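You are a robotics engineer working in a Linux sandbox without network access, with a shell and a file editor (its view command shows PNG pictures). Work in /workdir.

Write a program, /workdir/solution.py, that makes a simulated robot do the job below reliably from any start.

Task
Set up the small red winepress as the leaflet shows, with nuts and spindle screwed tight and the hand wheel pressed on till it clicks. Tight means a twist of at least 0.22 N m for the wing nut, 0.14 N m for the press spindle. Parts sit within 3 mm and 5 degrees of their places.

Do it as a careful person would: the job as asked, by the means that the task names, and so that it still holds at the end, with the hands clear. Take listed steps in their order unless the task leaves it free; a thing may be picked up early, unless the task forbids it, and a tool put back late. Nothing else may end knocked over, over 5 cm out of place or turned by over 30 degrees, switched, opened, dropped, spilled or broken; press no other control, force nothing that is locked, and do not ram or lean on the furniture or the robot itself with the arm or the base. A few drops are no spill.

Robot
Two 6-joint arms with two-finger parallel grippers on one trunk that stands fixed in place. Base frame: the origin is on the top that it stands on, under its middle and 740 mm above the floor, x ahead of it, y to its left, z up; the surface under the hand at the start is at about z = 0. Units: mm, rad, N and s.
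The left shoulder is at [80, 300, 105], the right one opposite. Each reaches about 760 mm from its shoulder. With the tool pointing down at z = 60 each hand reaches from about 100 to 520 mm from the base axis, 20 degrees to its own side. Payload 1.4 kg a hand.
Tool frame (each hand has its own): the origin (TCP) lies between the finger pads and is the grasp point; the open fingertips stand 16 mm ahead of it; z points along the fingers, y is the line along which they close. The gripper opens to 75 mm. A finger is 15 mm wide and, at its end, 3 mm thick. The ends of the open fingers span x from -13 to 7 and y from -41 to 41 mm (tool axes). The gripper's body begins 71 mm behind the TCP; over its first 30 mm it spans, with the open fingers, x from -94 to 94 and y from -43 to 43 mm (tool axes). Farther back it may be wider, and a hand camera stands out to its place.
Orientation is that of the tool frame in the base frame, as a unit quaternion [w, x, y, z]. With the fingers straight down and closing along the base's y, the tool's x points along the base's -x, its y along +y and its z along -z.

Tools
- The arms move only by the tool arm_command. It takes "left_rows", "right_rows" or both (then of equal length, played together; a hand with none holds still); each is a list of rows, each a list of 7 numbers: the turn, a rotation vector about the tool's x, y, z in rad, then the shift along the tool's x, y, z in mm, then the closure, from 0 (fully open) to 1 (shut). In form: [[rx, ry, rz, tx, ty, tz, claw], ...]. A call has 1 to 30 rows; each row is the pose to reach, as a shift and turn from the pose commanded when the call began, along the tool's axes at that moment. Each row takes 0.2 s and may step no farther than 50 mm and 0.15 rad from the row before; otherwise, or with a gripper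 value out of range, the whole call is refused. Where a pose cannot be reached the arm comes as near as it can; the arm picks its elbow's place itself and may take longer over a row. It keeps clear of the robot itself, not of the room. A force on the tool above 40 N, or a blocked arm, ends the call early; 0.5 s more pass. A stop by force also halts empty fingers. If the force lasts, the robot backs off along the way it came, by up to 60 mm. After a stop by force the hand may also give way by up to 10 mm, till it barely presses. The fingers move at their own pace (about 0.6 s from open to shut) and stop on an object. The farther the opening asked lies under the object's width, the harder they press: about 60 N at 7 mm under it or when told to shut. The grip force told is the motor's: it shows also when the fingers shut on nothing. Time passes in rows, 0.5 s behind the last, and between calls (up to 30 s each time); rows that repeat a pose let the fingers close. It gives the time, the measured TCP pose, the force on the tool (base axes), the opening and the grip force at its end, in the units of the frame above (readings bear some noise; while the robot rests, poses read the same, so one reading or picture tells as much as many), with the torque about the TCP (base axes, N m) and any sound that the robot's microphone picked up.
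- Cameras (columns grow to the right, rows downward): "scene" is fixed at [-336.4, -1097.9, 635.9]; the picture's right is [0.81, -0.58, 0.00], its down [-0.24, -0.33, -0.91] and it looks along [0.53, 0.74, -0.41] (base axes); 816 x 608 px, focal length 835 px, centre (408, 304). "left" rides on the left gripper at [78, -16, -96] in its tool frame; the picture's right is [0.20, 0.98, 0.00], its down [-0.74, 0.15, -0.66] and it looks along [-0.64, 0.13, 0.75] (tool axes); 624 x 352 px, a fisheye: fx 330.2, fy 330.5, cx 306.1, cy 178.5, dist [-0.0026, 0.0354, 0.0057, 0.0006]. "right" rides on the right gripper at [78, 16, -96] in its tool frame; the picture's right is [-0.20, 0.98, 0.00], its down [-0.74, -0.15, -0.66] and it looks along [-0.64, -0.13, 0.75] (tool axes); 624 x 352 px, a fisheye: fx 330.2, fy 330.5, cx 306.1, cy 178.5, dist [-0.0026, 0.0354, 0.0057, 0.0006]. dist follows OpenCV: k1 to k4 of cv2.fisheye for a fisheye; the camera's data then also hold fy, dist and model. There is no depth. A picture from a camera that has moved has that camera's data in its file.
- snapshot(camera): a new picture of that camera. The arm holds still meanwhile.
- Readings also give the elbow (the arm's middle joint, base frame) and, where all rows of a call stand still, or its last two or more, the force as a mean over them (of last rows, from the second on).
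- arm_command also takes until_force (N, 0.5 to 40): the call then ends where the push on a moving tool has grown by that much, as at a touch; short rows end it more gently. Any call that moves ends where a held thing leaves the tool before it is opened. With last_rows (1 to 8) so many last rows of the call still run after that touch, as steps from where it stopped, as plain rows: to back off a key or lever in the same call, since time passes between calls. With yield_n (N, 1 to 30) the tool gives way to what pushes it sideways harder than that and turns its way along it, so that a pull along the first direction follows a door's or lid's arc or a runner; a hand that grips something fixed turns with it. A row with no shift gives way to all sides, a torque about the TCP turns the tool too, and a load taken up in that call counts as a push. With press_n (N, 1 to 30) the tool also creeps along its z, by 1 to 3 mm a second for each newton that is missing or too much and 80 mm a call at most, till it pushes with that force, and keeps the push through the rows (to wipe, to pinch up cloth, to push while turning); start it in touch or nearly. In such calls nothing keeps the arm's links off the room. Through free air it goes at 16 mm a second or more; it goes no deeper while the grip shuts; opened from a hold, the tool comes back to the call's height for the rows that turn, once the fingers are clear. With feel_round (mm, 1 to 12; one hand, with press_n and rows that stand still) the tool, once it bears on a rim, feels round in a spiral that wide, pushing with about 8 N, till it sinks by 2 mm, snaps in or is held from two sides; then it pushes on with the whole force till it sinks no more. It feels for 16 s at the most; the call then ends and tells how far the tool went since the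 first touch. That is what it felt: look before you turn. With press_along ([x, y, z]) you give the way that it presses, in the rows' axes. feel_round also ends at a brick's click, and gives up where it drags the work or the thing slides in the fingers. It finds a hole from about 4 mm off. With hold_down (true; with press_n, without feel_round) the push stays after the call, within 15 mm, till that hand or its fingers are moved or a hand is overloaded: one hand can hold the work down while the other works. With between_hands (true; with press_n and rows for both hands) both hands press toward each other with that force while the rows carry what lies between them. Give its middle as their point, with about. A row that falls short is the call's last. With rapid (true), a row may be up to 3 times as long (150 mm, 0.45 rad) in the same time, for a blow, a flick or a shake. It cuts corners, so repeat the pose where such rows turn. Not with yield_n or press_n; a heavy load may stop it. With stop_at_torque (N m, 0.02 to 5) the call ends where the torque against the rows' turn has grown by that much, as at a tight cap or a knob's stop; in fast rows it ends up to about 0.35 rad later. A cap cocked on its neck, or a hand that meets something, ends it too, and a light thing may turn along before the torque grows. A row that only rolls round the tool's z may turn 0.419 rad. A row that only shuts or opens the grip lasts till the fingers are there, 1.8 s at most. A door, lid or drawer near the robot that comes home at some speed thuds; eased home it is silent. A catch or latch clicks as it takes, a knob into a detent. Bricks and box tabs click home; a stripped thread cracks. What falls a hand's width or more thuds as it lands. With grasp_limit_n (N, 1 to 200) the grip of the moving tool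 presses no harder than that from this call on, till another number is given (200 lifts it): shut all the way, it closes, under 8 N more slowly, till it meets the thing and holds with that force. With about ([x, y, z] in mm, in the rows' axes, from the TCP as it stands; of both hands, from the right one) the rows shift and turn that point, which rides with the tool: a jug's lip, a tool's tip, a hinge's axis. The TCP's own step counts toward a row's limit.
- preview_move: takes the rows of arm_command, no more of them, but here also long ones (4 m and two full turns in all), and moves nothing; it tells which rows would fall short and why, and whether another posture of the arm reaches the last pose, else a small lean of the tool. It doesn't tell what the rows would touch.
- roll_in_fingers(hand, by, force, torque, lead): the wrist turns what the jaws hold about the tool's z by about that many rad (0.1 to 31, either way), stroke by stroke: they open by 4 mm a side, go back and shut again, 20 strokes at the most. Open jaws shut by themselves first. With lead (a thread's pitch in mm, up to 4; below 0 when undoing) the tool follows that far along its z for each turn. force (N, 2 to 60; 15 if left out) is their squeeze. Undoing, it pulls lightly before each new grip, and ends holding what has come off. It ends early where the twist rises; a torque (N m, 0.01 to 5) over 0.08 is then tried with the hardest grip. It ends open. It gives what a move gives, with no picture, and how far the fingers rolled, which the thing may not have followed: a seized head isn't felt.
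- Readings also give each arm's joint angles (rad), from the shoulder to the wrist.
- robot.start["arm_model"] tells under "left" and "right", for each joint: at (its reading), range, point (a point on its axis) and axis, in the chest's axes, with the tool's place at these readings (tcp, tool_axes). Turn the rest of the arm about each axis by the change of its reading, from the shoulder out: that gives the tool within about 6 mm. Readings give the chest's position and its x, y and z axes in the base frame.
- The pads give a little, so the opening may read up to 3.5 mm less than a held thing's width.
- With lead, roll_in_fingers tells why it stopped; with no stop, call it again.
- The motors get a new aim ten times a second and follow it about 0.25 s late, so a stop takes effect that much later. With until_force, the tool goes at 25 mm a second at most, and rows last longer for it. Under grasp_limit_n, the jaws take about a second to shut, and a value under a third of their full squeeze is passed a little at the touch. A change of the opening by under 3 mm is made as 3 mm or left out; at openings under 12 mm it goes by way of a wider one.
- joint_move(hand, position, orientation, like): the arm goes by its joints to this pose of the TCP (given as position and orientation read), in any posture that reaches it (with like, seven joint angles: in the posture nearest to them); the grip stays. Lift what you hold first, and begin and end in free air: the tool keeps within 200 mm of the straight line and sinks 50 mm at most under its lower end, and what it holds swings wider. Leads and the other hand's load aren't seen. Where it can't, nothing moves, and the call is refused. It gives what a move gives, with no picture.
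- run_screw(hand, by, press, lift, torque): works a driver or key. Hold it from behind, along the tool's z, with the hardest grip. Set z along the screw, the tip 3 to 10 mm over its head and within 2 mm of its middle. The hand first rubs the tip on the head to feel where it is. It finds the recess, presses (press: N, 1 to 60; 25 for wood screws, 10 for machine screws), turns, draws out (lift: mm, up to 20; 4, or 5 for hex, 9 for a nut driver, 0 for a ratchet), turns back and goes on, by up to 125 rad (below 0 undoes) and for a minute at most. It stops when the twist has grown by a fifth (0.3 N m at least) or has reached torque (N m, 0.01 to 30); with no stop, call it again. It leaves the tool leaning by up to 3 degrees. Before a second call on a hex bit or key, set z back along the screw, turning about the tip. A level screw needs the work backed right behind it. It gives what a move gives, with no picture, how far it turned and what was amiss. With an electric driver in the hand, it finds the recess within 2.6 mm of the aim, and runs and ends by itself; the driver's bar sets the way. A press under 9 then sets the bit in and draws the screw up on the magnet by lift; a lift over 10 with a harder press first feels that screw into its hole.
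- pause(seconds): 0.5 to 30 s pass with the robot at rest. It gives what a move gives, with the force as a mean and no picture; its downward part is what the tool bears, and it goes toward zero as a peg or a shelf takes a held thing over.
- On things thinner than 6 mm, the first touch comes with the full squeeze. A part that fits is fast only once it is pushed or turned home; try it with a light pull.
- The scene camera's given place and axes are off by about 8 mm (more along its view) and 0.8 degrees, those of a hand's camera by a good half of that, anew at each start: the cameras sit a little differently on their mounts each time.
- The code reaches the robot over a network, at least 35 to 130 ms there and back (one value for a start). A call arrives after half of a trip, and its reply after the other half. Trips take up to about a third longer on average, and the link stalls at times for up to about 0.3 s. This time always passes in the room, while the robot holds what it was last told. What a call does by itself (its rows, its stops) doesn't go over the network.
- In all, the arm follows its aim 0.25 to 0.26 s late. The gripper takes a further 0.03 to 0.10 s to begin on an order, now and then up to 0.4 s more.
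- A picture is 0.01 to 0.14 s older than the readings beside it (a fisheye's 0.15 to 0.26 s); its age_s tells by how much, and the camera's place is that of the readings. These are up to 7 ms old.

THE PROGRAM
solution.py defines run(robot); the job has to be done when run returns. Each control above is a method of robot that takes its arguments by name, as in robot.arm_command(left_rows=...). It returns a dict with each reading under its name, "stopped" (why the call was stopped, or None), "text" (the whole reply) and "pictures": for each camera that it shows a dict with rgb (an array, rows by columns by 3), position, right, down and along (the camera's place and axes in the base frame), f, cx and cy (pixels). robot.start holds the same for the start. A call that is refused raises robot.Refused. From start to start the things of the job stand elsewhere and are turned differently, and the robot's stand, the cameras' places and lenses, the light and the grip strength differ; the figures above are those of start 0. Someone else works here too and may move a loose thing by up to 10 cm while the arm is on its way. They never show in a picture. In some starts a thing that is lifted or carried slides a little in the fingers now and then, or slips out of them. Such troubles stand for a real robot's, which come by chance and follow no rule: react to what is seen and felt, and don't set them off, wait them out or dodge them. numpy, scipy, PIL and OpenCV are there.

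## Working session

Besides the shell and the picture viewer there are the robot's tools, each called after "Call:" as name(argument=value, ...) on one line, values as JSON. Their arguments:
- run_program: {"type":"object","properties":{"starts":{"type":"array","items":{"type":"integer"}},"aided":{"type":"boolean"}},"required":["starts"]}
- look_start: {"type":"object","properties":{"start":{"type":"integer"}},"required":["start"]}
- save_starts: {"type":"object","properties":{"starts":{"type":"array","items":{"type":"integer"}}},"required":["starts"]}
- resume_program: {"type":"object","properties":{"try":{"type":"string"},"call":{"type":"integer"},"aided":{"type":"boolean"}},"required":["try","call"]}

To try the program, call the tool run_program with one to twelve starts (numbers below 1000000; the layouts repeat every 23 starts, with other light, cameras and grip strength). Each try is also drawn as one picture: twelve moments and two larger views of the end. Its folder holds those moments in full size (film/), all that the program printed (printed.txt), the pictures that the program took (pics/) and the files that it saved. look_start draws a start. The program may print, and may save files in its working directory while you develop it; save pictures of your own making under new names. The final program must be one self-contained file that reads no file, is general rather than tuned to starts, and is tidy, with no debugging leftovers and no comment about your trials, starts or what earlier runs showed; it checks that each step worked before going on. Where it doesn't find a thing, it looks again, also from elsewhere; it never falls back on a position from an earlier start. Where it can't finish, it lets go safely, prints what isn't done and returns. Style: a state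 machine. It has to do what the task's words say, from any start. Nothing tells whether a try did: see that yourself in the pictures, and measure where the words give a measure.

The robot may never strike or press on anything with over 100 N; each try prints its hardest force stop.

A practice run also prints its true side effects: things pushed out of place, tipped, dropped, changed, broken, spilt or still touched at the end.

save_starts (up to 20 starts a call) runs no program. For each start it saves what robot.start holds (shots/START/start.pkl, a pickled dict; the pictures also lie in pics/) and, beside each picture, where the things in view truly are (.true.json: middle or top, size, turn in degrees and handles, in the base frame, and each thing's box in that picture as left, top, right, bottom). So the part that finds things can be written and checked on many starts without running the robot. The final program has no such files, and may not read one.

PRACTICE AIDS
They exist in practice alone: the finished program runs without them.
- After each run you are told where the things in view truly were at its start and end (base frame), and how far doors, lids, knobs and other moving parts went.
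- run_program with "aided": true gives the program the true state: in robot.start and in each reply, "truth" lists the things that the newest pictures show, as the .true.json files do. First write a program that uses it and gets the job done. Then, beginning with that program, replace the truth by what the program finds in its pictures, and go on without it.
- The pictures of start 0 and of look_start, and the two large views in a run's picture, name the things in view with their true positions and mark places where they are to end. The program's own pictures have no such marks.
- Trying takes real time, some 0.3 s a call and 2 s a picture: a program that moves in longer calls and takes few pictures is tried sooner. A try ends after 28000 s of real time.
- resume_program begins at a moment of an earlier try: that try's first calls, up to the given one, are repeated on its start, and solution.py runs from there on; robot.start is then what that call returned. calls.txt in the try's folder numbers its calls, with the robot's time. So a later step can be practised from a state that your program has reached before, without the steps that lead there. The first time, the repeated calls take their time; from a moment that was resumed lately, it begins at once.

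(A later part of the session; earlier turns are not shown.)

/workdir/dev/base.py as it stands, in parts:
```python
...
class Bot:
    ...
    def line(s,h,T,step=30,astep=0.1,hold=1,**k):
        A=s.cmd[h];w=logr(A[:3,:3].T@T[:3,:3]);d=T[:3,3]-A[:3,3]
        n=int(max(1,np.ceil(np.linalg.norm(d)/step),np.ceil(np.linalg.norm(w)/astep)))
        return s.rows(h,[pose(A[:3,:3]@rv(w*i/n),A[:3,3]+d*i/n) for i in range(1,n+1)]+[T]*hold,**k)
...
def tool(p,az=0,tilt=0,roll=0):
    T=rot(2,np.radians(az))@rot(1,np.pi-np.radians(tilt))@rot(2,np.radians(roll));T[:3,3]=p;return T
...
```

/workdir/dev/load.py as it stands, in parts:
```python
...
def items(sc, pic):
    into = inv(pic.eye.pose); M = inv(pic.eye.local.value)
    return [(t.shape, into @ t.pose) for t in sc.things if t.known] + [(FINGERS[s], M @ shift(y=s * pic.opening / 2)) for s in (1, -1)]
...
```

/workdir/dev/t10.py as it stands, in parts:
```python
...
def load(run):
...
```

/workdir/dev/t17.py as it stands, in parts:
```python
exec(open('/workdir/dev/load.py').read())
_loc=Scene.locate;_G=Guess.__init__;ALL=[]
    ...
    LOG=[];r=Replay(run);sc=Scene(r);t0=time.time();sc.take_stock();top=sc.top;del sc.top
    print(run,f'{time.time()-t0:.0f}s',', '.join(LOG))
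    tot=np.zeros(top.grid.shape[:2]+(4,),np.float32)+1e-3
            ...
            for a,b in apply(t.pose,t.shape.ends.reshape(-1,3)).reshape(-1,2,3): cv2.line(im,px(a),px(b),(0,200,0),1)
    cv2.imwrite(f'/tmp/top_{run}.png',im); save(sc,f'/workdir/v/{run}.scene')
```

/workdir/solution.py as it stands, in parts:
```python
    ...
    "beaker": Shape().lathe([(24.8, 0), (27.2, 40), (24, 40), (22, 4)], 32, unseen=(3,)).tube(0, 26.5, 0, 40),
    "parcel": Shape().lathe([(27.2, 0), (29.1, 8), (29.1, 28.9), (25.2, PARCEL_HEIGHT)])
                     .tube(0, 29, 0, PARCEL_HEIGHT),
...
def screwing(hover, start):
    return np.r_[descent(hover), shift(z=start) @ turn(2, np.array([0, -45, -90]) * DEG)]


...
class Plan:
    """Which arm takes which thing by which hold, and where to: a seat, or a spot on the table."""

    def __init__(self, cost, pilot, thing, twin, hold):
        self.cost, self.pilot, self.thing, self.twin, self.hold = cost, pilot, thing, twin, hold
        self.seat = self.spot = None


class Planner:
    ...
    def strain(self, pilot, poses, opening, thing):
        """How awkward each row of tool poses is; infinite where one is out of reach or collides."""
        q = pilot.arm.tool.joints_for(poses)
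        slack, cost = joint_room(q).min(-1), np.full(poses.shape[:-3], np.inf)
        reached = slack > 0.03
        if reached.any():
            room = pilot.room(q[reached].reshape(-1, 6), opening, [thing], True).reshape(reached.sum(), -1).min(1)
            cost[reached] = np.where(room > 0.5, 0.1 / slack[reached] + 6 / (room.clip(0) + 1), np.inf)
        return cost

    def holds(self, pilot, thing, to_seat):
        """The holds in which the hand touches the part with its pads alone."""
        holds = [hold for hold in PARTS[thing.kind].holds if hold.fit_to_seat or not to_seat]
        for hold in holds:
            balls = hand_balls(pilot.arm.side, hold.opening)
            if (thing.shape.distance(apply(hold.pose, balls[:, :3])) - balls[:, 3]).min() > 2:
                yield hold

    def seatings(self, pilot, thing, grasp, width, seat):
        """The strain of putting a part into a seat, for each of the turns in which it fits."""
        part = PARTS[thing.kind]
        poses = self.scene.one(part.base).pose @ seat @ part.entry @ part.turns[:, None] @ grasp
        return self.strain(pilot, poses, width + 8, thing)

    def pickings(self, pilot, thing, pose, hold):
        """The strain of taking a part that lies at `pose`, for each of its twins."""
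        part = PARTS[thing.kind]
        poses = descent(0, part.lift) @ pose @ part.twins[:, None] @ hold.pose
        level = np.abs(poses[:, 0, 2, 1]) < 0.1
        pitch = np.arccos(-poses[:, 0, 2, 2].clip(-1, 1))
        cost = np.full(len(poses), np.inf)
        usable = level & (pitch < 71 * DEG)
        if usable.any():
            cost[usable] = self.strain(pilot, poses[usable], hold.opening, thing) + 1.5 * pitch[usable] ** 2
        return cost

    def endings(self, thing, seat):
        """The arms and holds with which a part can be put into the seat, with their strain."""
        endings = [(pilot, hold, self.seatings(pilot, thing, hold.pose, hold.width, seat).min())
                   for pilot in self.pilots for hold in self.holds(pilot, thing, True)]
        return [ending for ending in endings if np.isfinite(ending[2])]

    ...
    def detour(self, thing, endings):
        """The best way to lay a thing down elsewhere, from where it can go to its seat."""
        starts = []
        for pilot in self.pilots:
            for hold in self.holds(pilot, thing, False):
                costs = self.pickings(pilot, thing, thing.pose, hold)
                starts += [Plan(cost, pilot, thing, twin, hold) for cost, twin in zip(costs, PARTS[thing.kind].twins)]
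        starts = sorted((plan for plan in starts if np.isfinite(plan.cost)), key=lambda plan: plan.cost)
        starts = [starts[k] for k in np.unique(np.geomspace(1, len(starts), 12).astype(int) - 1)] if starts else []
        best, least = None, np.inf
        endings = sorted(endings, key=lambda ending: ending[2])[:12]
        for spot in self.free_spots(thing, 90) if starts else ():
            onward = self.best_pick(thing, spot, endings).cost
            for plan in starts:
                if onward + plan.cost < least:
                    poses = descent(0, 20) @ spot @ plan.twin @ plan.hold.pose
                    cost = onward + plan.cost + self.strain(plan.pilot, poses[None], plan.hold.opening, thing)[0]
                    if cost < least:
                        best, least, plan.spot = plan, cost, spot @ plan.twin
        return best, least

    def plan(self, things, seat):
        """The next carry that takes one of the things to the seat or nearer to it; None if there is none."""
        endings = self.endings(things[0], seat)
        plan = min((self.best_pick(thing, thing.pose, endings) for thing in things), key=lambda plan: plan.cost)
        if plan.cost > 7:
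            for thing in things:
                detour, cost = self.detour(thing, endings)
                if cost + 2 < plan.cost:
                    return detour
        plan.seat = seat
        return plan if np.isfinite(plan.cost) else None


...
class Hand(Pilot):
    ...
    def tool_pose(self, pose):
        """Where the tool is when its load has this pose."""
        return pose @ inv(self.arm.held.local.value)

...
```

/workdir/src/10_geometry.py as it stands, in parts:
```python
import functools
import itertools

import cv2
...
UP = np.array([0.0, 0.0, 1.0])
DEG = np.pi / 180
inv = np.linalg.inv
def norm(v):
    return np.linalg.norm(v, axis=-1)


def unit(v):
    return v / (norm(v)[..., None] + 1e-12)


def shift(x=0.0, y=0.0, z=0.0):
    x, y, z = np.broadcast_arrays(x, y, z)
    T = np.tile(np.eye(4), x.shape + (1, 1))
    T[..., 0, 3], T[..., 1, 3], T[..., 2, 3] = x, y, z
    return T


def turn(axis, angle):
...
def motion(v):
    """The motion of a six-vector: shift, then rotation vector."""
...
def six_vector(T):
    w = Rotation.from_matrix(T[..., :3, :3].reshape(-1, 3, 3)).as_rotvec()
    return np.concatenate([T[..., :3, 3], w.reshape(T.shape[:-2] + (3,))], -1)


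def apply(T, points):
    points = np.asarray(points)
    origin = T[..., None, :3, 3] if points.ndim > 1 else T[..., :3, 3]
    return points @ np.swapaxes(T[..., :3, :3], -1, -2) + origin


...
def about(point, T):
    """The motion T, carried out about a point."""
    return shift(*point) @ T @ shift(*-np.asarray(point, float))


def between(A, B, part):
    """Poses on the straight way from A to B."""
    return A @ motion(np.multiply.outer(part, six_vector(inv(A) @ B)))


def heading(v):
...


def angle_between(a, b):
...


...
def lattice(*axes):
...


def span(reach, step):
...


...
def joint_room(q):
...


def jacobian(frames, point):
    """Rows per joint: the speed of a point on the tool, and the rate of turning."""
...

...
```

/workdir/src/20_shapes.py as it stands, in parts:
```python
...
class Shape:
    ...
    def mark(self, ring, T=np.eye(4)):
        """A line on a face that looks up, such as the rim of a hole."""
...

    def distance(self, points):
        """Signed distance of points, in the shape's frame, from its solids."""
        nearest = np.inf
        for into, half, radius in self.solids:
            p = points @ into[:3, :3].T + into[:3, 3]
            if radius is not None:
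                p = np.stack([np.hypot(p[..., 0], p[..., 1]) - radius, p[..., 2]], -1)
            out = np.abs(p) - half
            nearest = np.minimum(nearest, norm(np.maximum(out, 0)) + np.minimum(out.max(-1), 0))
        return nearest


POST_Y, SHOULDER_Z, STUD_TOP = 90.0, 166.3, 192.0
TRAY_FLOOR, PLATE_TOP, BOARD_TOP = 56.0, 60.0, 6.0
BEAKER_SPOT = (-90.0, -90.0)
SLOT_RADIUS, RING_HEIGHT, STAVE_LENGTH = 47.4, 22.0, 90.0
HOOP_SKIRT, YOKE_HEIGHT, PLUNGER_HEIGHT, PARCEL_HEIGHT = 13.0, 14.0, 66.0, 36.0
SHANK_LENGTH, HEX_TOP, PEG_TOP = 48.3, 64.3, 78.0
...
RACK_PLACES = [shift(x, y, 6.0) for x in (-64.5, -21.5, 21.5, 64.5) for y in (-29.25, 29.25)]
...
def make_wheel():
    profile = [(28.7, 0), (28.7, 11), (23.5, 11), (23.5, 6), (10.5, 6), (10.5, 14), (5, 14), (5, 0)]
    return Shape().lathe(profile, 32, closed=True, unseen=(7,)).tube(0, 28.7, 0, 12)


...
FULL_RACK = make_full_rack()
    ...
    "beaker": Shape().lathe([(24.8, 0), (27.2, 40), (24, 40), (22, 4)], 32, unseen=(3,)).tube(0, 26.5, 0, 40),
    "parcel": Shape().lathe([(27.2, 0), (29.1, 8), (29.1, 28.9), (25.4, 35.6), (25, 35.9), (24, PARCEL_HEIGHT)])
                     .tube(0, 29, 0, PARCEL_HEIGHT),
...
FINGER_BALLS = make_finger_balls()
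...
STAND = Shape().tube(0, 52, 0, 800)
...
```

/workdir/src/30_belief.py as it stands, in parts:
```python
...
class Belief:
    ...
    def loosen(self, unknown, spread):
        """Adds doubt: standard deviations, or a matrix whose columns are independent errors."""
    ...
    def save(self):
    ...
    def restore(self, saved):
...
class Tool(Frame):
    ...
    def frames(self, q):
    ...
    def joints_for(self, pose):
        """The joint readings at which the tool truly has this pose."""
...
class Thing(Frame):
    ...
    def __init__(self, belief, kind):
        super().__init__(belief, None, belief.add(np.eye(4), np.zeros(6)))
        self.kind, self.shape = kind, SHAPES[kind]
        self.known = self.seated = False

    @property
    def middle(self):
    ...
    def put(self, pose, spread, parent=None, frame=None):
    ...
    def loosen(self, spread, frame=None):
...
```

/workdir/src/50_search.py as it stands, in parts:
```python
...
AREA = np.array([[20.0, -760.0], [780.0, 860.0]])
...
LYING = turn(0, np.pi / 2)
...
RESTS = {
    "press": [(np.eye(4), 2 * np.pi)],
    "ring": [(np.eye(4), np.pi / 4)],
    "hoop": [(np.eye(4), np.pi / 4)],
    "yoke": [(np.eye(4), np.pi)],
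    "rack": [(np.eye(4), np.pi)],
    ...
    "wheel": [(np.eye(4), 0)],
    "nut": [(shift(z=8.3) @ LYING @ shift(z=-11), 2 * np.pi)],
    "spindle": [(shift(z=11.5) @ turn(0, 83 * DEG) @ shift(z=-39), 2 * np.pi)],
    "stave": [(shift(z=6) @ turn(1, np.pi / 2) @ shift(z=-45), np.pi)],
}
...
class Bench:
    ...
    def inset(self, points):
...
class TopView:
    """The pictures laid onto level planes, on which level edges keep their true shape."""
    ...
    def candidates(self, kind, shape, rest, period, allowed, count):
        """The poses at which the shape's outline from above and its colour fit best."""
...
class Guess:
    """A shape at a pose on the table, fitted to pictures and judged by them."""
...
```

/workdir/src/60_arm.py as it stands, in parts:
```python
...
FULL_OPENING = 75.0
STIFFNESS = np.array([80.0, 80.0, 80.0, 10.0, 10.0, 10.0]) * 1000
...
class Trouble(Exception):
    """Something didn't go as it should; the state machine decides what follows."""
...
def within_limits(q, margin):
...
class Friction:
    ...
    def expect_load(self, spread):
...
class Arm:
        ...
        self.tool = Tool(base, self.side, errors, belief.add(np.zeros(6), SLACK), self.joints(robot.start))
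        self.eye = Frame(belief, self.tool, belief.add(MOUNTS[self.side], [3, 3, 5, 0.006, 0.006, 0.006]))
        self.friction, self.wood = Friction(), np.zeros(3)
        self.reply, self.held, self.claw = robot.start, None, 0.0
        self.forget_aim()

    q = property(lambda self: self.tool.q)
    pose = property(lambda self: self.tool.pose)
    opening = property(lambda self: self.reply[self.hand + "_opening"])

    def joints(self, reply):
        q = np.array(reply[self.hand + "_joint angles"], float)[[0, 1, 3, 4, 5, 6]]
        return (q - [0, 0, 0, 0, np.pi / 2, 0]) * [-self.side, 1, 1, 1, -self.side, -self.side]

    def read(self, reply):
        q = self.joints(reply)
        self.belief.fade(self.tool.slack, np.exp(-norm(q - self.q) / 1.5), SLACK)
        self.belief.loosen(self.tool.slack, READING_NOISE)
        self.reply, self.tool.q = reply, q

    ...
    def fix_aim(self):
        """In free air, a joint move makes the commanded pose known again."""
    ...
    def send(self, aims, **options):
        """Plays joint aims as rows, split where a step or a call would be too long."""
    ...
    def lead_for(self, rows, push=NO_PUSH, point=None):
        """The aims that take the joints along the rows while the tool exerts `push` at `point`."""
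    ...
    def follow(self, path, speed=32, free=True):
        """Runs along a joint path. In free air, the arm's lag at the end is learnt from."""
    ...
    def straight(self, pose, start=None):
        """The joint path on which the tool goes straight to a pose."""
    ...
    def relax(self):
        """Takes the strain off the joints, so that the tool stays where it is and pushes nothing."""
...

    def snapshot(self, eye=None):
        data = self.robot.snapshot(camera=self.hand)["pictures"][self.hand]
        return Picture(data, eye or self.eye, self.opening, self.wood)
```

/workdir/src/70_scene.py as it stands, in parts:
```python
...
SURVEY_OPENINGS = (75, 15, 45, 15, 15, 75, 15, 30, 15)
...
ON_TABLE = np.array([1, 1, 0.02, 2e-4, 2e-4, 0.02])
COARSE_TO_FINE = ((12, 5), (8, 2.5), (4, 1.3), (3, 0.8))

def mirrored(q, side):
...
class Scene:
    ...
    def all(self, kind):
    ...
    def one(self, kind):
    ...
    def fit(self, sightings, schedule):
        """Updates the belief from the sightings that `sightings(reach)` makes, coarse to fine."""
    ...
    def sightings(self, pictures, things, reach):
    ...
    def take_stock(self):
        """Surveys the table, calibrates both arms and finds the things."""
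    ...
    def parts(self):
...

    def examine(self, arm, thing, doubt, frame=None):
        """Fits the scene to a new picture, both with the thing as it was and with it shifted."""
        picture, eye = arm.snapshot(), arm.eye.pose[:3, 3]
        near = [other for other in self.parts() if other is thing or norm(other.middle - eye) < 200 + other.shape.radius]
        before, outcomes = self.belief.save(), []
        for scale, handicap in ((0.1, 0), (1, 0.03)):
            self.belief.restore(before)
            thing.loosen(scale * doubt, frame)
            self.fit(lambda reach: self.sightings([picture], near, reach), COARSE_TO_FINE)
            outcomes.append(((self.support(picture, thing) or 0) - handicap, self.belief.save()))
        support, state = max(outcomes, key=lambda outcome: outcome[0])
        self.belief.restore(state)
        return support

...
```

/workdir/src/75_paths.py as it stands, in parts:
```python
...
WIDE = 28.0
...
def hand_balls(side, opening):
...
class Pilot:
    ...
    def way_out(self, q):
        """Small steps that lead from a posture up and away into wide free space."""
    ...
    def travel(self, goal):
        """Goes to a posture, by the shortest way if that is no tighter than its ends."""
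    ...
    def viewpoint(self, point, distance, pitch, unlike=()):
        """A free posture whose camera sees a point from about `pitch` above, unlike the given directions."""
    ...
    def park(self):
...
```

```bash
cd /workdir && python3 - <<'E'
p='src/20_shapes.py';s=open(p).read()
s=s.replace('(25.4, 35.6), (25, 35.9), (24, PARCEL_HEIGHT)])','(25.2, PARCEL_HEIGHT)])')
s=s.replace('BEAKER_SPOT = (-90.0, -90.0)','BEAKER_SPOT, SPOT_TOP = (-90.0, -90.0), 7.0')
s=s.replace('TRAY_FLOOR, PLATE_TOP, BOARD_TOP = 56.0, 60.0, 6.0','TRAY_FLOOR, PLATE_TOP, BOARD_TOP, WEB_TOP = 56.0, 60.0, 6.0, 6.0')
s=s.replace('(23.5, 6), (10.5, 6)','(23.5, WEB_TOP), (10.5, WEB_TOP)')
open(p,'w').write(s)
p='src/10_geometry.py';s=open(p).read()
s=s.replace('import functools\nimport itertools\n','import enum\nimport functools\nimport itertools\nimport types\n')
open(p,'w').write(s)
p='src/30_belief.py';s=open(p).read()
s=s.replace("        self.known = self.seated = False\n","        self.known = self.seated = False\n        self.missed_at = []\n")
open(p,'w').write(s)
p='src/50_search.py';s=open(p).read()
s=s.replace('''    "nut": [(shift(z=8.3) @ LYING @ shift(z=-11), 2 * np.pi)],''','''    "nut": [(shift(z=8.3) @ LYING @ shift(z=-11), 2 * np.pi), (np.eye(4), np.pi)],''')
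s=s.replace('''    "stave": [(shift(z=6) @ turn(1, np.pi / 2) @ shift(z=-45), np.pi)],''','''    "stave": [(shift(z=6) @ turn(1, np.pi / 2) @ shift(z=-45), np.pi), (shift(z=13) @ LYING @ shift(z=-45), np.pi),
              (np.eye(4), np.pi)],''')
open(p,'w').write(s)
p='src/70_scene.py';s=open(p).read()
a=s.index('    def examine');b=s.index('    def distance')
s=s[:a]+'''    def examine(self, arm, thing, doubt, frame=None, instead=None):
        """Fits the scene to a new picture and tells how well it bears the thing out.

        The fit is tried with the thing as it was, with it shifted by `doubt`, and with it at `instead`.
        """
        picture, eye = arm.snapshot(), arm.eye.pose[:3, 3]
        near = [other for other in self.parts() if other is thing or norm(other.middle - eye) < 200 + other.shape.radius]
        before, outcomes = self.belief.save(), []
        for scale, handicap, pose in [(0.1, 0, None), (1, 0.03, None)] + [(0.3, 0, instead)] * (instead is not None):
            self.belief.restore(before)
            if pose is not None:
                thing.local.value = thing.local.value @ inv(thing.pose) @ pose
            thing.loosen(scale * doubt, frame)
            self.fit(lambda reach: self.sightings([picture], near, reach), COARSE_TO_FINE)
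            outcomes.append(((self.support(picture, thing) or 0) - handicap, self.belief.save()))
        support, state = max(outcomes, key=lambda outcome: outcome[0])
        self.belief.restore(state)
        return support / USUAL_SUPPORT.get(thing.kind, 0.7)

    def locate(self, thing, top, rests):
        """Looks for a thing wherever the table is free, and tells whether it was found."""
        thing.known = False
        shape = FULL_RACK if thing.kind == "rack" and not self.one("stave").parent else thing.shape
        grid = top.grid + 4 * UP
        allowed = (self.bench.inset(grid) > -12) & (np.minimum(self.distance(grid, 10), STAND.distance(grid)) > 3)
        screens = {picture: [picture.gripper] for picture in top.pictures}
        guesses = [Guess(thing.kind, shape, pose, top.pictures, screens) for rest in rests
                   for pose in top.candidates(thing.kind, shape, *rest, allowed, 3 if shape.radius > 50 else 8)]
        guesses = [guess for guess in guesses if self.distance(apply(guess.pose, shape.skin), 0).min() > -5
                   and sum(norm(guess.middle - place) < 10 for place in thing.missed_at) < 2]
        best = max(guesses, key=lambda guess: guess.merit, default=None)
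        if best and best.merit > 0.15:
            thing.put(best.pose, 2 * ON_TABLE)
            for stave, place in zip(self.all("stave"), RACK_PLACES if shape is FULL_RACK else ()):
                stave.put(best.pose @ place, [0.4, 0.4, 0.1, 0.002, 0.002, 0.01], thing)
        return thing.known

'''+s[b:]
s=s.replace("COARSE_TO_FINE = (","USUAL_SUPPORT = {\"parcel\": 0.32, \"spindle\": 0.48}\nCOARSE_TO_FINE = (")
open(p,'w').write(s)
p='src/60_arm.py';s=open(p).read()
s=s.replace('''    def snapshot(self, eye=None):''','''    def still_picture(self):
        """A picture that keeps its camera's place when the arm moves on."""
        return self.snapshot(types.SimpleNamespace(pose=self.eye.pose, local=self.eye.local))

    def snapshot(self, eye=None):''')
s=s.replace('''    opening = property(lambda self: self.reply[self.hand + "_opening"])
''','''    opening = property(lambda self: self.reply[self.hand + "_opening"])
    twist = property(lambda self: self.reply[self.hand + "_ft_torque"][2])
    base = property(lambda self: np.array([60.0, 300.0 * self.side, 0.0]))
''')
open(p,'w').write(s)
E
cat > src/78_parts.py <<'E'
# ---------------------------------------------------------------------------
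# How each part is held, where it goes and how it gets there
# ---------------------------------------------------------------------------

def spins(count):
    return turn(2, np.arange(count) * 2 * np.pi / count)


def key(z, xy=(0, 0), lean=(0, 0), twist=0, down=0, along=(0, 0)):
    """A pose relative to a seat (mm, degrees), with the force that the hand exerts there (N)."""
    return np.array([*xy, z, lean[0] * DEG, lean[1] * DEG, twist * DEG, *along, -down], float)


def wiggle(z, twist, down):
    return [key(z, twist=share * twist, down=down) for share in (0, 1, -1, 0)]


def rock(high, low, lean, down):
    """Goes down while leaning to all sides in turn, so that a close fit doesn't jam."""
    leans = np.array([(1, 0), (0, 1), (-1, 0), (0, -1), (0, 0)]) * lean
    return [key(z, lean=way, down=down) for z, way in zip(np.linspace(high, low, 5), leans)]


class Hold:
    """A pinch at a point of a part, closing along `azimuth`, with the tool pitched about that line."""

    def __init__(self, point, azimuth, width, depth, pitch, fit_to_seat=False):
        self.pinch = shift(*point) @ turn(2, (azimuth - 90) * DEG) @ turn(1, np.pi - pitch)
        self.pose, self.width, self.pitch = self.pinch @ shift(z=-depth), width, pitch
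        self.opening, self.fit_to_seat = min(FULL_OPENING, width + 15), fit_to_seat


class Part:
    """One step of the leaflet.

    `seats` lie in the frame of `base`. The part looks the same after each of the `twins` and fits its
    seat after each of the `turns`. `entry` leads through free air to just above the seat or its `rim`,
    `catch` finds the way past that rim, and `home` leads on to where the part is let go. The `spare`
    pinches serve only to move the part on the table.
    """

    def __init__(self, base, seats, twins, pinches, entry, home, rim=None, catch=(), turns=None, spare=(),
                 force=200, lift=16):
        self.base, self.seats, self.rim, self.force, self.lift = base, seats, rim, force, lift
        self.twins, self.turns = twins, twins if turns is None else turns
        self.entry, self.catch, self.home = (np.reshape(keys, (-1, 9)) for keys in (entry, catch, home))
        self.course = np.r_[self.entry, self.catch[1::2], self.home[-1:]]
        self.course[:, 2] = self.course[:, 2].clip(0)
        self.holds = [Hold(*pinch, pitch, pinch in pinches and abs(pitch) < 1.25) for pinch in (*pinches, *spare)
                      for pitch in span(130, 5) * DEG]


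class Thread:
    """How a screwed part is turned: the pinches to take it by, and the twist at which it is surely tight."""

    def __init__(self, lead, twins, pinches, opening, snug, tight):
        self.lead, self.twins, self.pinches, self.opening = lead, twins, pinches, opening
        self.snug, self.tight = snug, tight


class Berth:
    """A seat, with the turn in which a part goes into it."""

    def __init__(self, base, seat, turned):
        self.base, self.seat, self.turned = base, seat, turned

    frame = property(lambda self: self.base.pose @ self.seat)

    def pose(self, keys):
        return self.frame @ motion(keys[..., :6]) @ self.turned

    def offset(self, thing):
        """How far a thing is beside its seat and above it (mm), and how far it leans (rad)."""
        T = inv(self.frame) @ thing.pose
        return norm(T[:2, 3]), T[2, 3], angle_between(T[:3, 2], UP)


ROUND = spins(24)
FLIPPED = about((0, 0, STAVE_LENGTH / 2), turn(0, np.pi))
CORNER_FIRST = (-4, 7)
SPINDLE_SEAT = PLATE_TOP + PARCEL_HEIGHT + PLUNGER_HEIGHT - SHOULDER_Z
PARTS = {
    "beaker": Part("press", [shift(*BEAKER_SPOT, SPOT_TOP)], ROUND, [((0, 0, 28), 0, 53, 10)], force=20,
                   entry=[key(12, (-11, -11)), key(2, (-11, -11)), key(2)], home=[key(-1, down=0.5)]),
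    "ring": Part("press", [shift(z=TRAY_FLOOR)], spins(8), [((47.3, 0, 15), azimuth, 18.6, 10) for azimuth in (0, 180)],
                 entry=[key(16), key(7)], rim=np.inf, home=[*wiggle(1.5, 2, 1), key(-1, down=1)]),
    "parcel": Part("press", [shift(z=PLATE_TOP)], ROUND, [((0, 0, 23), 0, 58, 10)], force=4,
                   entry=[key(26), key(4)], home=[key(-1, down=0.5)]),
    "stave": Part("ring", spins(8) @ shift(x=SLOT_RADIUS), np.r_[spins(2), FLIPPED @ spins(2)],
                  [((0, 0, 78), 0, 12, 8), ((0, 0, 78), 90, 26, 11)], turns=spins(2), lift=28,
                  entry=[key(32, lean=CORNER_FIRST), key(27, (-2, -2.5), CORNER_FIRST)], rim=RING_HEIGHT,
                  catch=[key(21, (-2, -2.5), CORNER_FIRST, down=1), key(20.5, (0, 0), CORNER_FIRST, down=1, along=(2, 1.7)),
                         key(19.5, down=1, along=(1.2, 1)), key(18, down=1)],
                  home=rock(14, -2, 0.8, 1.5)),
    "hoop": Part("ring", [shift(z=STAVE_LENGTH - HOOP_SKIRT)], spins(8),
                 [((50.4, 0, 14.5), azimuth, 15, 11) for azimuth in (0, 180)],
                 entry=[key(24), key(16.5)], rim=HOOP_SKIRT, catch=wiggle(10, 2, 1), home=[key(7, down=1)]),
    "plunger": Part("press", [shift(z=PLATE_TOP + PARCEL_HEIGHT)], ROUND, [((0, 0, 57), 0, 27.4, 10)],
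                    entry=[key(64), key(30), key(5)], home=[key(-1, down=0.5)]),
    "yoke": Part("press", [shift(z=SHOULDER_Z) @ turn(2, np.pi / 2)], spins(2),
                 [((x, 0, 9), 90, 27.8, 11) for x in (0, -35, 35, -70, 70)],
                 entry=[key(33), key(29)], rim=STUD_TOP - SHOULDER_Z, catch=wiggle(22.5, 1, 1), home=rock(18, -1, 0.7, 1.5)),
    "nut": Part("press", shift(y=np.array([-POST_Y, POST_Y]), z=SHOULDER_Z + YOKE_HEIGHT), spins(2),
                [((0, 0, 15), 0, 36.8, 12)], turns=ROUND, entry=[key(20), key(14.5)], rim=11.7,
                catch=[key(9.5, down=1), key(8, twist=-45, down=1)], home=[key(6.5, twist=-90, down=1.5)]),
    "spindle": Part("yoke", [shift(z=SPINDLE_SEAT)], spins(2), [((0, 0, 56.5), 0, 28, 10)], turns=ROUND,
                    spare=[((0, 0, 8), 0, 13.5, 13), ((0, 0, 28), 0, 13.5, 12)],
                    entry=[key(27), key(21.5)], rim=YOKE_HEIGHT - SPINDLE_SEAT,
                    catch=[key(16, down=1), key(15, twist=-45, down=1)], home=[key(13.5, twist=-90, down=1.5)]),
    "wheel": Part("spindle", [shift(z=HEX_TOP)], ROUND, [((0, 0, 8), 0, 57.4, 12)], entry=[key(21), key(16.5)],
                  rim=PEG_TOP - HEX_TOP, catch=wiggle(11, -8, 1), home=rock(8, 4, 1, 3)),
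}
THREADS = {
    "nut": Thread(1.25, spins(2), [((0, 0, 16), 0, 36.8, 11), ((-13, 0, 17), 90, 3.4, 12)], 56, 0.22, 0.34),
    "spindle": Thread(2.5, spins(72), [((0, 0, 56.5), 90, 28, 10)], 46, 0.18, 0.27),
}
E
cat > src/80_plans.py <<'E'
# ---------------------------------------------------------------------------
# Choosing arms, holds and postures
# ---------------------------------------------------------------------------

FINGER_EDGE = np.array([6.5, 0.0, 16.0])
THUMB_OPENING = 31.0
CLICK_FORCES = np.arange(6.0, 49, 6)


def descent(*heights):
    return shift(z=np.array(heights, float))


class Plan:
    """Which arm takes which thing by which hold, and where to: a seat, or a spot on the table."""

    def __init__(self, cost, hand, thing, twin, hold):
        self.cost, self.hand, self.thing, self.twin, self.hold = cost, hand, thing, twin, hold
        self.spot = None


class Planner:
    def __init__(self, scene, hands):
        self.scene, self.hands = scene, hands
        self.random = np.random.default_rng(0)

    def strain(self, hand, poses, opening, thing, lenient=False):
        """How awkward each row of tool poses is; infinite where one is out of reach or collides."""
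        q = hand.arm.tool.joints_for(poses)
        slack, cost = joint_room(q).min(-1) + 0.03 * lenient, np.full(poses.shape[:-3], np.inf)
        reached = slack > 0.03
        if reached.any():
            room = hand.room(q[reached].reshape(-1, 6), opening, [thing], True) + 2 * lenient
            room = room.reshape(reached.sum(), -1).min(1)
            cost[reached] = np.where(room > 0.5, 0.1 / slack[reached] + 6 / (room.clip(0) + 1), np.inf)
        return cost

    def holds(self, hand, thing, to_seat):
        """The holds in which the hand touches the part with its pads alone."""
        holds = [hold for hold in PARTS[thing.kind].holds if hold.fit_to_seat or not to_seat]
        for hold in holds:
            balls = hand_balls(hand.arm.side, hold.opening)
            if (thing.shape.distance(apply(hold.pose, balls[:, :3])) - balls[:, 3]).min() > 2:
                yield hold

    def seatings(self, hand, thing, grasp, width, seat, lenient=False):
        """The strain of putting a part into a seat, for each of the turns in which it fits."""
        part = PARTS[thing.kind]
        poses = Berth(self.scene.one(part.base), seat, part.turns[:, None]).pose(part.course) @ grasp
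        return self.strain(hand, poses, width + 8, thing, lenient)

    def berth_for_load(self, hand, seat):
        """The best way into the seat for what the hand holds; None if there is none."""
        thing = hand.arm.held
        part = PARTS[thing.kind]
        costs = self.seatings(hand, thing, inv(thing.local.value), hand.hold.width, seat, lenient=True)
        if np.isfinite(costs.min()):
            return Berth(self.scene.one(part.base), seat, part.turns[costs.argmin()])

    def pickings(self, hand, thing, pose, hold):
        """The strain of taking a part that lies at `pose`, for each of its twins."""
        part = PARTS[thing.kind]
        poses = descent(0, part.lift) @ pose @ part.twins[:, None] @ hold.pose
        level = np.abs(poses[:, 0, 2, 1]) < 0.1
        pitch = np.arccos(-poses[:, 0, 2, 2].clip(-1, 1))
        cost = np.full(len(poses), np.inf)
        usable = level & (pitch < 71 * DEG)
        if usable.any():
            cost[usable] = self.strain(hand, poses[usable], hold.opening, thing) + 1.5 * pitch[usable] ** 2
        return cost + norm(hold.pinch[:2, 3]) / 70

    def endings(self, thing, seat):
        """The arms and holds with which a part can be put into the seat, with their strain."""
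        endings = [(hand, hold, self.seatings(hand, thing, hold.pose, hold.width, seat).min())
                   for hand in self.hands for hold in self.holds(hand, thing, True)]
        return [ending for ending in endings if np.isfinite(ending[2])]

    def hardest(self, thing, seats):
        """The index of the seat that is hardest to get at; it is filled while there is most room."""
        def ease(seat):
            return sum(np.exp(-strain - 3 * hold.pitch ** 2) for _, hold, strain in self.endings(thing, seat)
                       if hold.width == PARTS[thing.kind].holds[0].width)
        return int(np.argmin([ease(seat) for seat in seats])) if len(seats) > 2 else 0

    def best_pick(self, thing, pose, endings):
        plans = [Plan(np.inf, None, thing, None, None)]
        for hand, hold, strain in endings:
            costs = self.pickings(hand, thing, pose, hold)
            plans.append(Plan(strain + costs.min(), hand, thing, PARTS[thing.kind].twins[costs.argmin()], hold))
        return min(plans, key=lambda plan: plan.cost)

    def clearance(self, thing, poses, enough):
        """The free space round a thing in each of some poses on the table."""
        skin = apply(poses, thing.shape.skin[::5])
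        room = np.minimum(self.scene.distance(skin, enough, [thing]), STAND.distance(skin))
        return np.minimum(room, self.scene.bench.inset(skin) + 15).min(-1)

    def free_spots(self, thing, rest, count):
        """Poses in which the thing could rest on the table, the roomiest first."""
        middle = apply(rest, thing.shape.middle) * [1, 1, 0]
        places = self.random.uniform((130, -600, 0), (520, 700, 0), (800, 3))
        poses = shift(*places.T) @ turn(2, self.random.uniform(-np.pi, np.pi, 800)) @ shift(*-middle) @ rest
        room = self.clearance(thing, poses, 50)
        return poses[room > 22][np.argsort(-room[room > 22], kind="stable")][:count]

    def spot_for_load(self, hand):
        """Where the hand can lay down what it holds."""
        thing = hand.arm.held
        spots = np.concatenate([self.free_spots(thing, rest @ twin, 60) for rest, _ in RESTS[thing.kind]
                                for twin in PARTS[thing.kind].twins[:4]])
        poses = hand.tool_pose(descent(0, 20) @ spots[:, None])
        costs = self.strain(hand, poses, hand.hold.opening, thing) + np.abs(poses[:, 0, 2, 1]) * 10
        if not np.isfinite(costs.min(initial=np.inf)):
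            raise Trouble(f"there is no place to lay the {thing.kind} down")
        return spots[costs.argmin()]

    def detour(self, thing, endings):
        """The best way to lay a thing down elsewhere, from where it can go to its seat."""
        starts = []
        for hand in self.hands:
            for hold in self.holds(hand, thing, False):
                costs = self.pickings(hand, thing, thing.pose, hold)
                starts += [Plan(cost, hand, thing, twin, hold) for cost, twin in zip(costs, PARTS[thing.kind].twins)]
        starts = sorted((plan for plan in starts if np.isfinite(plan.cost)), key=lambda plan: plan.cost)
        starts = [starts[k] for k in np.unique(np.geomspace(1, len(starts), 12).astype(int) - 1)] if starts else []
        best, least = None, np.inf
        endings = sorted(endings, key=lambda ending: ending[2] + ending[1].pitch ** 2)[:12]
        rest = shift(z=-apply(thing.pose, thing.shape.ends.reshape(-1, 3))[:, 2].min()) @ thing.pose
        for spot in self.free_spots(thing, rest if thing.parent else thing.pose, 120) if starts else ():
            onward = self.best_pick(thing, spot, endings).cost
            for plan in starts:
                if onward + plan.cost < least:
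                    poses = descent(0, 20) @ spot @ plan.twin @ plan.hold.pose
                    cost = onward + plan.cost + self.strain(plan.hand, poses[None], plan.hold.opening, thing)[0]
                    if cost < least:
                        best, least, plan.spot = plan, cost, spot @ plan.twin
        return best, least

    def plan(self, things, seat):
        """The next carry that takes one of the things to the seat or nearer to it; None if there is none."""
        endings = self.endings(things[0], seat)
        plan = min((self.best_pick(thing, thing.pose, endings) for thing in things), key=lambda plan: plan.cost)
        if plan.cost > 7:
            for thing in things:
                detour, cost = self.detour(thing, endings)
                if cost + 2 < plan.cost:
                    return detour
        return plan if np.isfinite(plan.cost) else None

    def hook(self, hand, thing, way):
        """The shut fingertips' poses just behind the nearest wall of a thing that is to go along `way`."""
        azimuth, pitch, roll = lattice(span(20, 20), np.arange(5, 66, 10), span(105, 15)).T * DEG
        turned = turn(2, heading(-way) + azimuth) @ turn(1, np.pi - pitch) @ turn(2, roll) @ shift(z=-16)
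        balls = hand_balls(hand.arm.side, 0)[:2 * len(FINGER_BALLS)]
        fingers = apply(turned, balls[:, :3])
        lifts = shift(z=2.5 - (fingers[..., 2] - balls[:, 3]).min(1))
        places = shift(*(thing.middle * [1, 1, 0] - span(thing.shape.radius + 30, 4)[:, None] * way).T)
        poses = places @ (lifts @ turned)[:, None]
        gaps = (thing.shape.distance(apply(inv(thing.pose) @ poses, balls[:, :3])) - balls[:, 3]).min(-1)
        behind = np.logical_or.accumulate(gaps < -1, 1) & (gaps > 4)
        return poses[np.arange(len(poses)), behind.argmax(1)][behind.any(1)], pitch[behind.any(1)]

    def drag(self, thing):
        """The hand, the hooking pose and the shift that draw a thing to where it is easier to take."""
        best, least = None, np.inf
        for hand, angle in itertools.product(self.hands, span(60, 20) * DEG):
            way = apply(turn(2, angle), unit((hand.arm.base - thing.middle) * [1, 1, 0]))
            shifts = np.arange(10, 131, 10)[:, None] * way
            room = self.clearance(thing, shift(*shifts.T) @ thing.pose, 30)
            reach = norm((thing.middle + shifts - hand.arm.base)[:, :2])
            gain = np.where(np.minimum.accumulate(room) > 2, room / 15 - np.abs(reach - 420) / 40, -np.inf)
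            if np.isfinite(gain[2:].max()):
                pull = shifts[2 + gain[2:].argmax()]
                poses, pitch = self.hook(hand, thing, way)
                course = np.array([shift(z=25), np.eye(4), shift(*pull / 2), shift(*pull)]) @ poses[:, None]
                costs = self.strain(hand, course, 0, thing) + 3 * pitch ** 2 - gain[2:].max()
                if costs.min(initial=np.inf) < least:
                    best, least = (hand, poses[costs.argmin()], pull), costs.min()
        return best

    def window(self, thing):
        """The hand, its grips and the range of bearings that give the longest strokes on a screwed part."""
        thread, axis = THREADS[thing.kind], shift(*thing.pose[:3, 3])
        best, most = None, 0
        for hand, pitch in itertools.product(self.hands, np.arange(20, 66, 5) * DEG):
            bearings = heading(thing.middle - hand.arm.base) + span(175, 5) * DEG
            grips = np.array([turn(2, (90 - pinch[1]) * DEG) @ Hold(*pinch, pitch).pose for pinch in thread.pinches])
            free = self.strain(hand, axis @ turn(2, bearings)[:, None] @ grips, thread.opening, thing) < 2.5
            for run in np.split(np.arange(len(free)), np.flatnonzero(np.diff(free)) + 1):
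                score = min(len(run), 27) - 4 * pitch
                if free[run[0]] and score > most:
                    best, most = (hand, grips, bearings[run[0]], bearings[run[-1]]), score
        if not best:
            raise Trouble(f"no hand can turn the {thing.kind}")
        return best

    def thumb(self, wheel):
        """The hand and the pose, relative to the wheel's web, in which two fingertips can press hardest."""
        azimuth, pitch = lattice(span(180, 10)[1:], np.arange(15, 61, 5)).T * DEG
        turned = turn(2, azimuth) @ turn(1, np.pi - pitch) @ shift(*-FINGER_EDGE)
        web, options = apply(wheel.pose, WEB_TOP * UP), []
        for hand in self.hands:
            poses = shift(*web) @ descent(14, -4) @ turned[:, None]
            q = hand.arm.tool.joints_for(shift(*web) @ turned)
            bend = -jacobian(hand.arm.tool.frames(q), web)[..., 2] / STIFFNESS
            force = (CLICK_FORCES * (joint_room(q[:, None] + CLICK_FORCES[:, None] * bend[:, None]) > 0.01)).max(1)
            costs = self.strain(hand, poses, THUMB_OPENING, wheel) - force / 4 + 100 * norm(bend)
            options.append((costs.min(), hand, turned[costs.argmin()]))
        cost, hand, pose = min(options, key=lambda option: option[0])
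        if not np.isfinite(cost):
            raise Trouble("no hand can press on the wheel")
        return hand, pose
E
cat > src/85_hands.py <<'E'
# ---------------------------------------------------------------------------
# What one hand does: taking, fitting, screwing, pressing and letting go
# ---------------------------------------------------------------------------

MOVED_ON_TABLE = np.array([5, 5, 0.2, 0.002, 0.002, 0.1])
IN_HAND = np.array([0.3, 0.15, 0.3, 0.004, 0.004, 0.006])
SLID_IN_HAND = np.array([2.5, 0.5, 2.5, 0.02, 0.08, 0.03])
LET_GO = np.array([1, 1, 1, 0.015, 0.015, 0.025])
ON_THREAD = np.array([0.2, 0.2, 0.3, 0.003, 0.003, 0.03])
CONVINCING = 0.6
ROW_STEP = np.array([2.2, 2.2, 2.2, 0.03, 0.03, 0.09, 0.6, 0.6, 0.6])
AIMS = [key(0, 0.55 * np.sqrt(k) * np.array([np.cos(2.4 * k), np.sin(2.4 * k)])) for k in range(12)]


def bearing(pose):
    return heading(pose[:3, 1]) - np.pi / 2


class Hand(Pilot):
    def __init__(self, scene, arm):
        super().__init__(scene, arm)
        self.hold = None

    @property
    def pinch(self):
        return self.arm.pose @ inv(self.hold.pose) @ self.hold.pinch

    def move_to(self, pose, speed=8, free=True):
        self.arm.follow(within_limits(self.arm.straight(pose), 0.015), speed, free)

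    def settle_at(self, pose, tolerance, speed=8, point=(0, 0, 0)):
        """Moves to a pose, and again while the friction leaves a point of the tool off it."""
        for _ in range(3):
            self.move_to(pose, speed)
            if norm((apply(self.arm.pose, point) - apply(pose, point)) * [1, 1, 0.5]) < tolerance:
                break

    def withdraw(self):
        path = self.way_out(self.arm.q)
        if len(path) > 1:
            self.run(path[1:])

    def inspect(self, thing, doubt, instead=None):
        """Tells whether a picture, from here or else from elsewhere, shows the thing where it is taken to be."""
        sights = []
        while self.scene.examine(self.arm, thing, doubt, instead=instead) < CONVINCING:
            sights.append(unit(thing.middle - self.arm.eye.pose[:3, 3]))
            q = self.viewpoint(thing.middle, 190, 50, sights) if len(sights) < 3 else None
            if q is None:
                return False
            self.travel(q)
        return True

    def look_round(self, point):
        """Pictures of the table round a point, from several sides."""
        pictures = []
        self.arm.grip(FULL_OPENING)
        for pitch in (75, 60, 60):
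            q = self.viewpoint(point, 290, pitch, [unit(point - picture.eye.pose[:3, 3]) for picture in pictures])
            if q is not None:
                self.travel(q)
                pictures.append(self.arm.still_picture())
        return pictures

    def look_everywhere(self):
        pictures = []
        for q, opening in zip(mirrored(SURVEY, self.arm.side), SURVEY_OPENINGS):
            if self.room(q[None], FULL_OPENING)[0] > WIDE - 6:
                self.arm.grip(opening)
                self.travel(q)
                pictures.append(self.arm.still_picture())
        self.park()
        return pictures

    def approach(self, thing, twin, hold):
        """Goes down to a thing with open fingers, unless the pictures on the way show that it is gone."""
        arm = self.arm
        grasp = thing.pose @ twin @ hold.pose
        top = apply(thing.pose, thing.shape.ends.reshape(-1, 3))[:, 2].max()
        arm.grip(hold.opening)
        self.travel(arm.tool.joints_for(shift(z=top + 40 - grasp[2, 3]) @ grasp))
        if self.scene.examine(arm, thing, MOVED_ON_TABLE) < CONVINCING * 0.8 ** len(thing.missed_at):
            return False
        self.move_to(shift(z=14) @ thing.pose @ twin @ hold.pose, 10)
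        return self.scene.examine(arm, thing, MOVED_ON_TABLE / 3) > CONVINCING * 0.8 ** (1 + len(thing.missed_at))

    def take(self, thing, twin, hold):
        arm, part = self.arm, PARTS[thing.kind]
        pose = thing.pose @ twin
        self.settle_at(pose @ hold.pose, 1.5, 5)
        off = six_vector(inv(pose @ hold.pinch) @ arm.pose @ inv(hold.pose) @ hold.pinch)
        arm.relax()
        arm.grip(0, part.force)
        if not hold.width - 6 < arm.opening < hold.width + 3:
            opening = arm.opening
            arm.grip(hold.opening)
            raise Trouble(f"the fingers closed to {opening:.0f} mm on the {thing.kind}")
        self.hold, arm.held, thing.missed_at = hold, thing, []
        thing.put(self.pinch @ inv(hold.pinch @ motion(off * [1, 0, 1, 0, 1, 0])), IN_HAND, arm.tool, self.pinch)
        arm.friction.expect_load(0.6)
        self.move_to(shift(z=part.lift) @ arm.pose, 6)
        self.look_at_load()

    def has_load(self):
        return self.arm.opening > self.hold.width / 3

    def look_at_load(self):
        if not self.has_load():
            raise Trouble(f"the {self.arm.held.kind} has slipped out of the fingers")
        return self.scene.examine(self.arm, self.arm.held, SLID_IN_HAND, self.pinch)

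    def tool_pose(self, pose):
        """Where the tool is when its load has this pose."""
        return pose @ inv(self.arm.held.local.value)

    def guide(self, berth, start, keys):
        """Aims the load from one key to the next; the soft arm yields to what it touches."""
        keys = np.r_[[start], keys]
        counts = (np.abs(np.diff(keys, axis=0)) / ROW_STEP).max(1).astype(int) + 2
        rows = np.concatenate([np.linspace(a, b, n + 1)[1:] for a, b, n in zip(keys, keys[1:], counts)] + [keys[-1:]])
        push = np.c_[rows[:, 6:] @ berth.frame[:3, :3].T, np.zeros((len(rows), 3))]
        q = self.arm.tool.joints_for(self.tool_pose(berth.pose(rows)))
        self.arm.send(self.arm.lead_for(q, push, self.arm.held.local.value[:3, 3]))

    def line_up(self, berth, place):
        thing = self.arm.held
        self.move_to(self.tool_pose(berth.pose(place)), 4)
        self.look_at_load()
        self.settle_at(self.tool_pose(berth.pose(place)), 0.6, 3, thing.local.value[:3, 3])

    def try_seat(self, berth, aim):
        """One try to get the load from above its seat to where it is let go."""
        thing = self.arm.held
        part = PARTS[thing.kind]
        last = part.entry[-1] + aim
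        self.line_up(berth, last)
        if len(part.catch):
            self.guide(berth, last, part.catch + aim)
            if berth.offset(thing)[1] > part.rim - 1.5:
                return False
            last = part.catch[-1] + aim
        self.guide(berth, last, part.home + aim)
        aside, above, _ = berth.offset(thing)
        return above < part.course[-1, 2] + 2.2 and (part.rim is not None or aside < 1.4)

    def insert(self, berth):
        """Carries the load to its seat and tries, aiming a little differently each time, till it is in."""
        arm, part = self.arm, PARTS[self.arm.held.kind]
        self.travel(arm.tool.joints_for(self.tool_pose(berth.pose(part.entry[0]))))
        self.look_at_load()
        for place in part.entry[1:-1]:
            self.move_to(self.tool_pose(berth.pose(place)), 6)
        for aim in AIMS:
            if self.try_seat(berth, aim * (part.rim is not None)):
                return
            arm.relax()
            self.move_to(shift(z=max(2, part.entry[-1, 2] - berth.offset(arm.held)[1])) @ arm.pose, 4, False)
        for place in part.entry[-2::-1]:
            self.move_to(self.tool_pose(berth.pose(place)), 6)
        raise Trouble(f"the {arm.held.kind} doesn't go into its seat")

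    def set_down(self, spot):
        arm, thing = self.arm, self.arm.held
        self.travel(arm.tool.joints_for(self.tool_pose(shift(z=18) @ spot)))
        self.look_at_load()
        self.move_to(self.tool_pose(shift(z=-2) @ spot), 4, False)
        self.let_go(None)
        thing.put(shift(*(thing.pose - spot)[:2, 3]) @ spot, ON_TABLE)

    def let_go(self, parent):
        arm, thing = self.arm, self.arm.held
        arm.relax()
        thing.put(thing.pose, LET_GO, parent)
        arm.held = None
        arm.grip(min(FULL_OPENING, arm.opening + 9))
        arm.friction.expect_load(0)

    def drag(self, thing, hooked, pull):
        """Draws a thing over the table with the shut fingertips."""
        arm, before = self.arm, thing.middle
        arm.grip(0, 10)
        self.travel(arm.tool.joints_for(shift(z=25) @ hooked))
        self.scene.examine(arm, thing, MOVED_ON_TABLE)
        hooked = shift(*(thing.middle - before)[:2]) @ hooked
        self.settle_at(hooked, 2, 5)
        self.move_to(shift(*pull + 8 * unit(pull)) @ hooked, 6, False)
        arm.relax()
        self.move_to(shift(*25 * UP - 6 * unit(pull)) @ arm.pose, 6, False)
        thing.put(shift(*pull) @ thing.pose, ON_TABLE)

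    def press(self, wheel, thumb):
        """Presses two fingertips on the wheel's web, harder and harder, and tells whether it clicked."""
        arm, clicked = self.arm, False
        arm.grip(THUMB_OPENING)
        self.travel(arm.tool.joints_for(shift(*apply(wheel.pose, (WEB_TOP + 14) * UP)) @ thumb))
        self.scene.examine(arm, wheel, LET_GO)
        pose = shift(*apply(wheel.pose, WEB_TOP * UP)) @ thumb
        self.settle_at(shift(z=8) @ pose, 1, 4)
        self.move_to(shift(z=-2) @ pose, 3, False)
        rows, forces = np.tile(arm.tool.joints_for(shift(z=-2) @ pose), (5, 1)), np.zeros(5)
        for force in CLICK_FORCES:
            forces = np.linspace(forces[-1], force, 6)[1:]
            arm.send(arm.lead_for(rows, np.outer(forces, [0, 0, -1, 0, 0, 0]), FINGER_EDGE))
            clicked = "click" in arm.reply["text"]
            if clicked or norm((arm.pose - pose)[:2, 3]) > 8:
                break
        arm.send(arm.lead_for(rows, np.outer(np.linspace(forces[-1], 0, 5), [0, 0, -1, 0, 0, 0]), FINGER_EDGE))
        self.move_to(shift(z=16) @ pose, 6, False)
        return clicked


class Screwing:
    """Turns a part on its thread, stroke by stroke, between the bearings `high` and `low`."""

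    def __init__(self, thing, hand, grips, low, high):
        self.thing, self.hand, self.arm, self.thread = thing, hand, hand.arm, THREADS[thing.kind]
        self.grips, self.low, self.high = grips, low, high
        self.grip, self.strokes, self.snug = None, 0, False

    axis = property(lambda self: shift(*self.thing.pose[:3, 3]))
    bearing = property(lambda self: self.low + (bearing(self.arm.pose) - self.low + 0.6) % (2 * np.pi) - 0.6)

    def take_hold(self):
        """Goes back round the part with open fingers, and pinches it as far back as it allows."""
        arm, hand, thread = self.arm, self.hand, self.thread
        period = 2 * np.pi / len(thread.twins)
        yaw = heading(self.thing.pose[:, 0])
        starts = [self.high - (self.high - yaw - (pinch[1] - 90) * DEG) % period for pinch in thread.pinches]
        grip, start = int(np.argmax(starts)), max(starts)
        arm.grip(thread.opening)
        arm.fix_aim()
        if self.grip is None:
            hand.travel(arm.tool.joints_for(shift(z=20) @ self.axis @ turn(2, start) @ self.grips[grip]))
        else:
            part = np.linspace(0, 1, 12)[1:]
            way = turn(2, self.bearing + part * (start - self.bearing)) @ between(*self.grips[[self.grip, grip]], part)
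            arm.follow(arm.tool.joints_for(self.axis @ way), 42)
        if self.grip is None or self.strokes % 3 == 0 or self.snug:
            hand.scene.examine(arm, self.thing, 3 * ON_THREAD)
        pose = self.axis @ turn(2, start) @ self.grips[grip]
        if norm((arm.pose - pose)[:3, 3]) > 2.5:
            hand.settle_at(pose, 1.5)
        arm.relax()
        arm.grip(0)
        self.grip, self.strokes = grip, self.strokes + 1
        if not max(0.5, thread.pinches[grip][2] - 6) < arm.opening < thread.pinches[grip][2] + 4:
            raise Trouble(f"the fingers closed to {arm.opening:.0f} mm on the {self.thing.kind}")
        self.held_at, self.held = self.bearing, (arm.pose, self.thing.pose)

    def screwed(self, angles):
        """The motion of the part when it is turned on from where it was pinched."""
        origin = self.held[1][:3, 3]
        return shift(z=-angles * self.thread.lead / (2 * np.pi)) @ about(origin, turn(2, -angles))

    def turn_through(self, angles, **options):
        arm = self.arm
        try:
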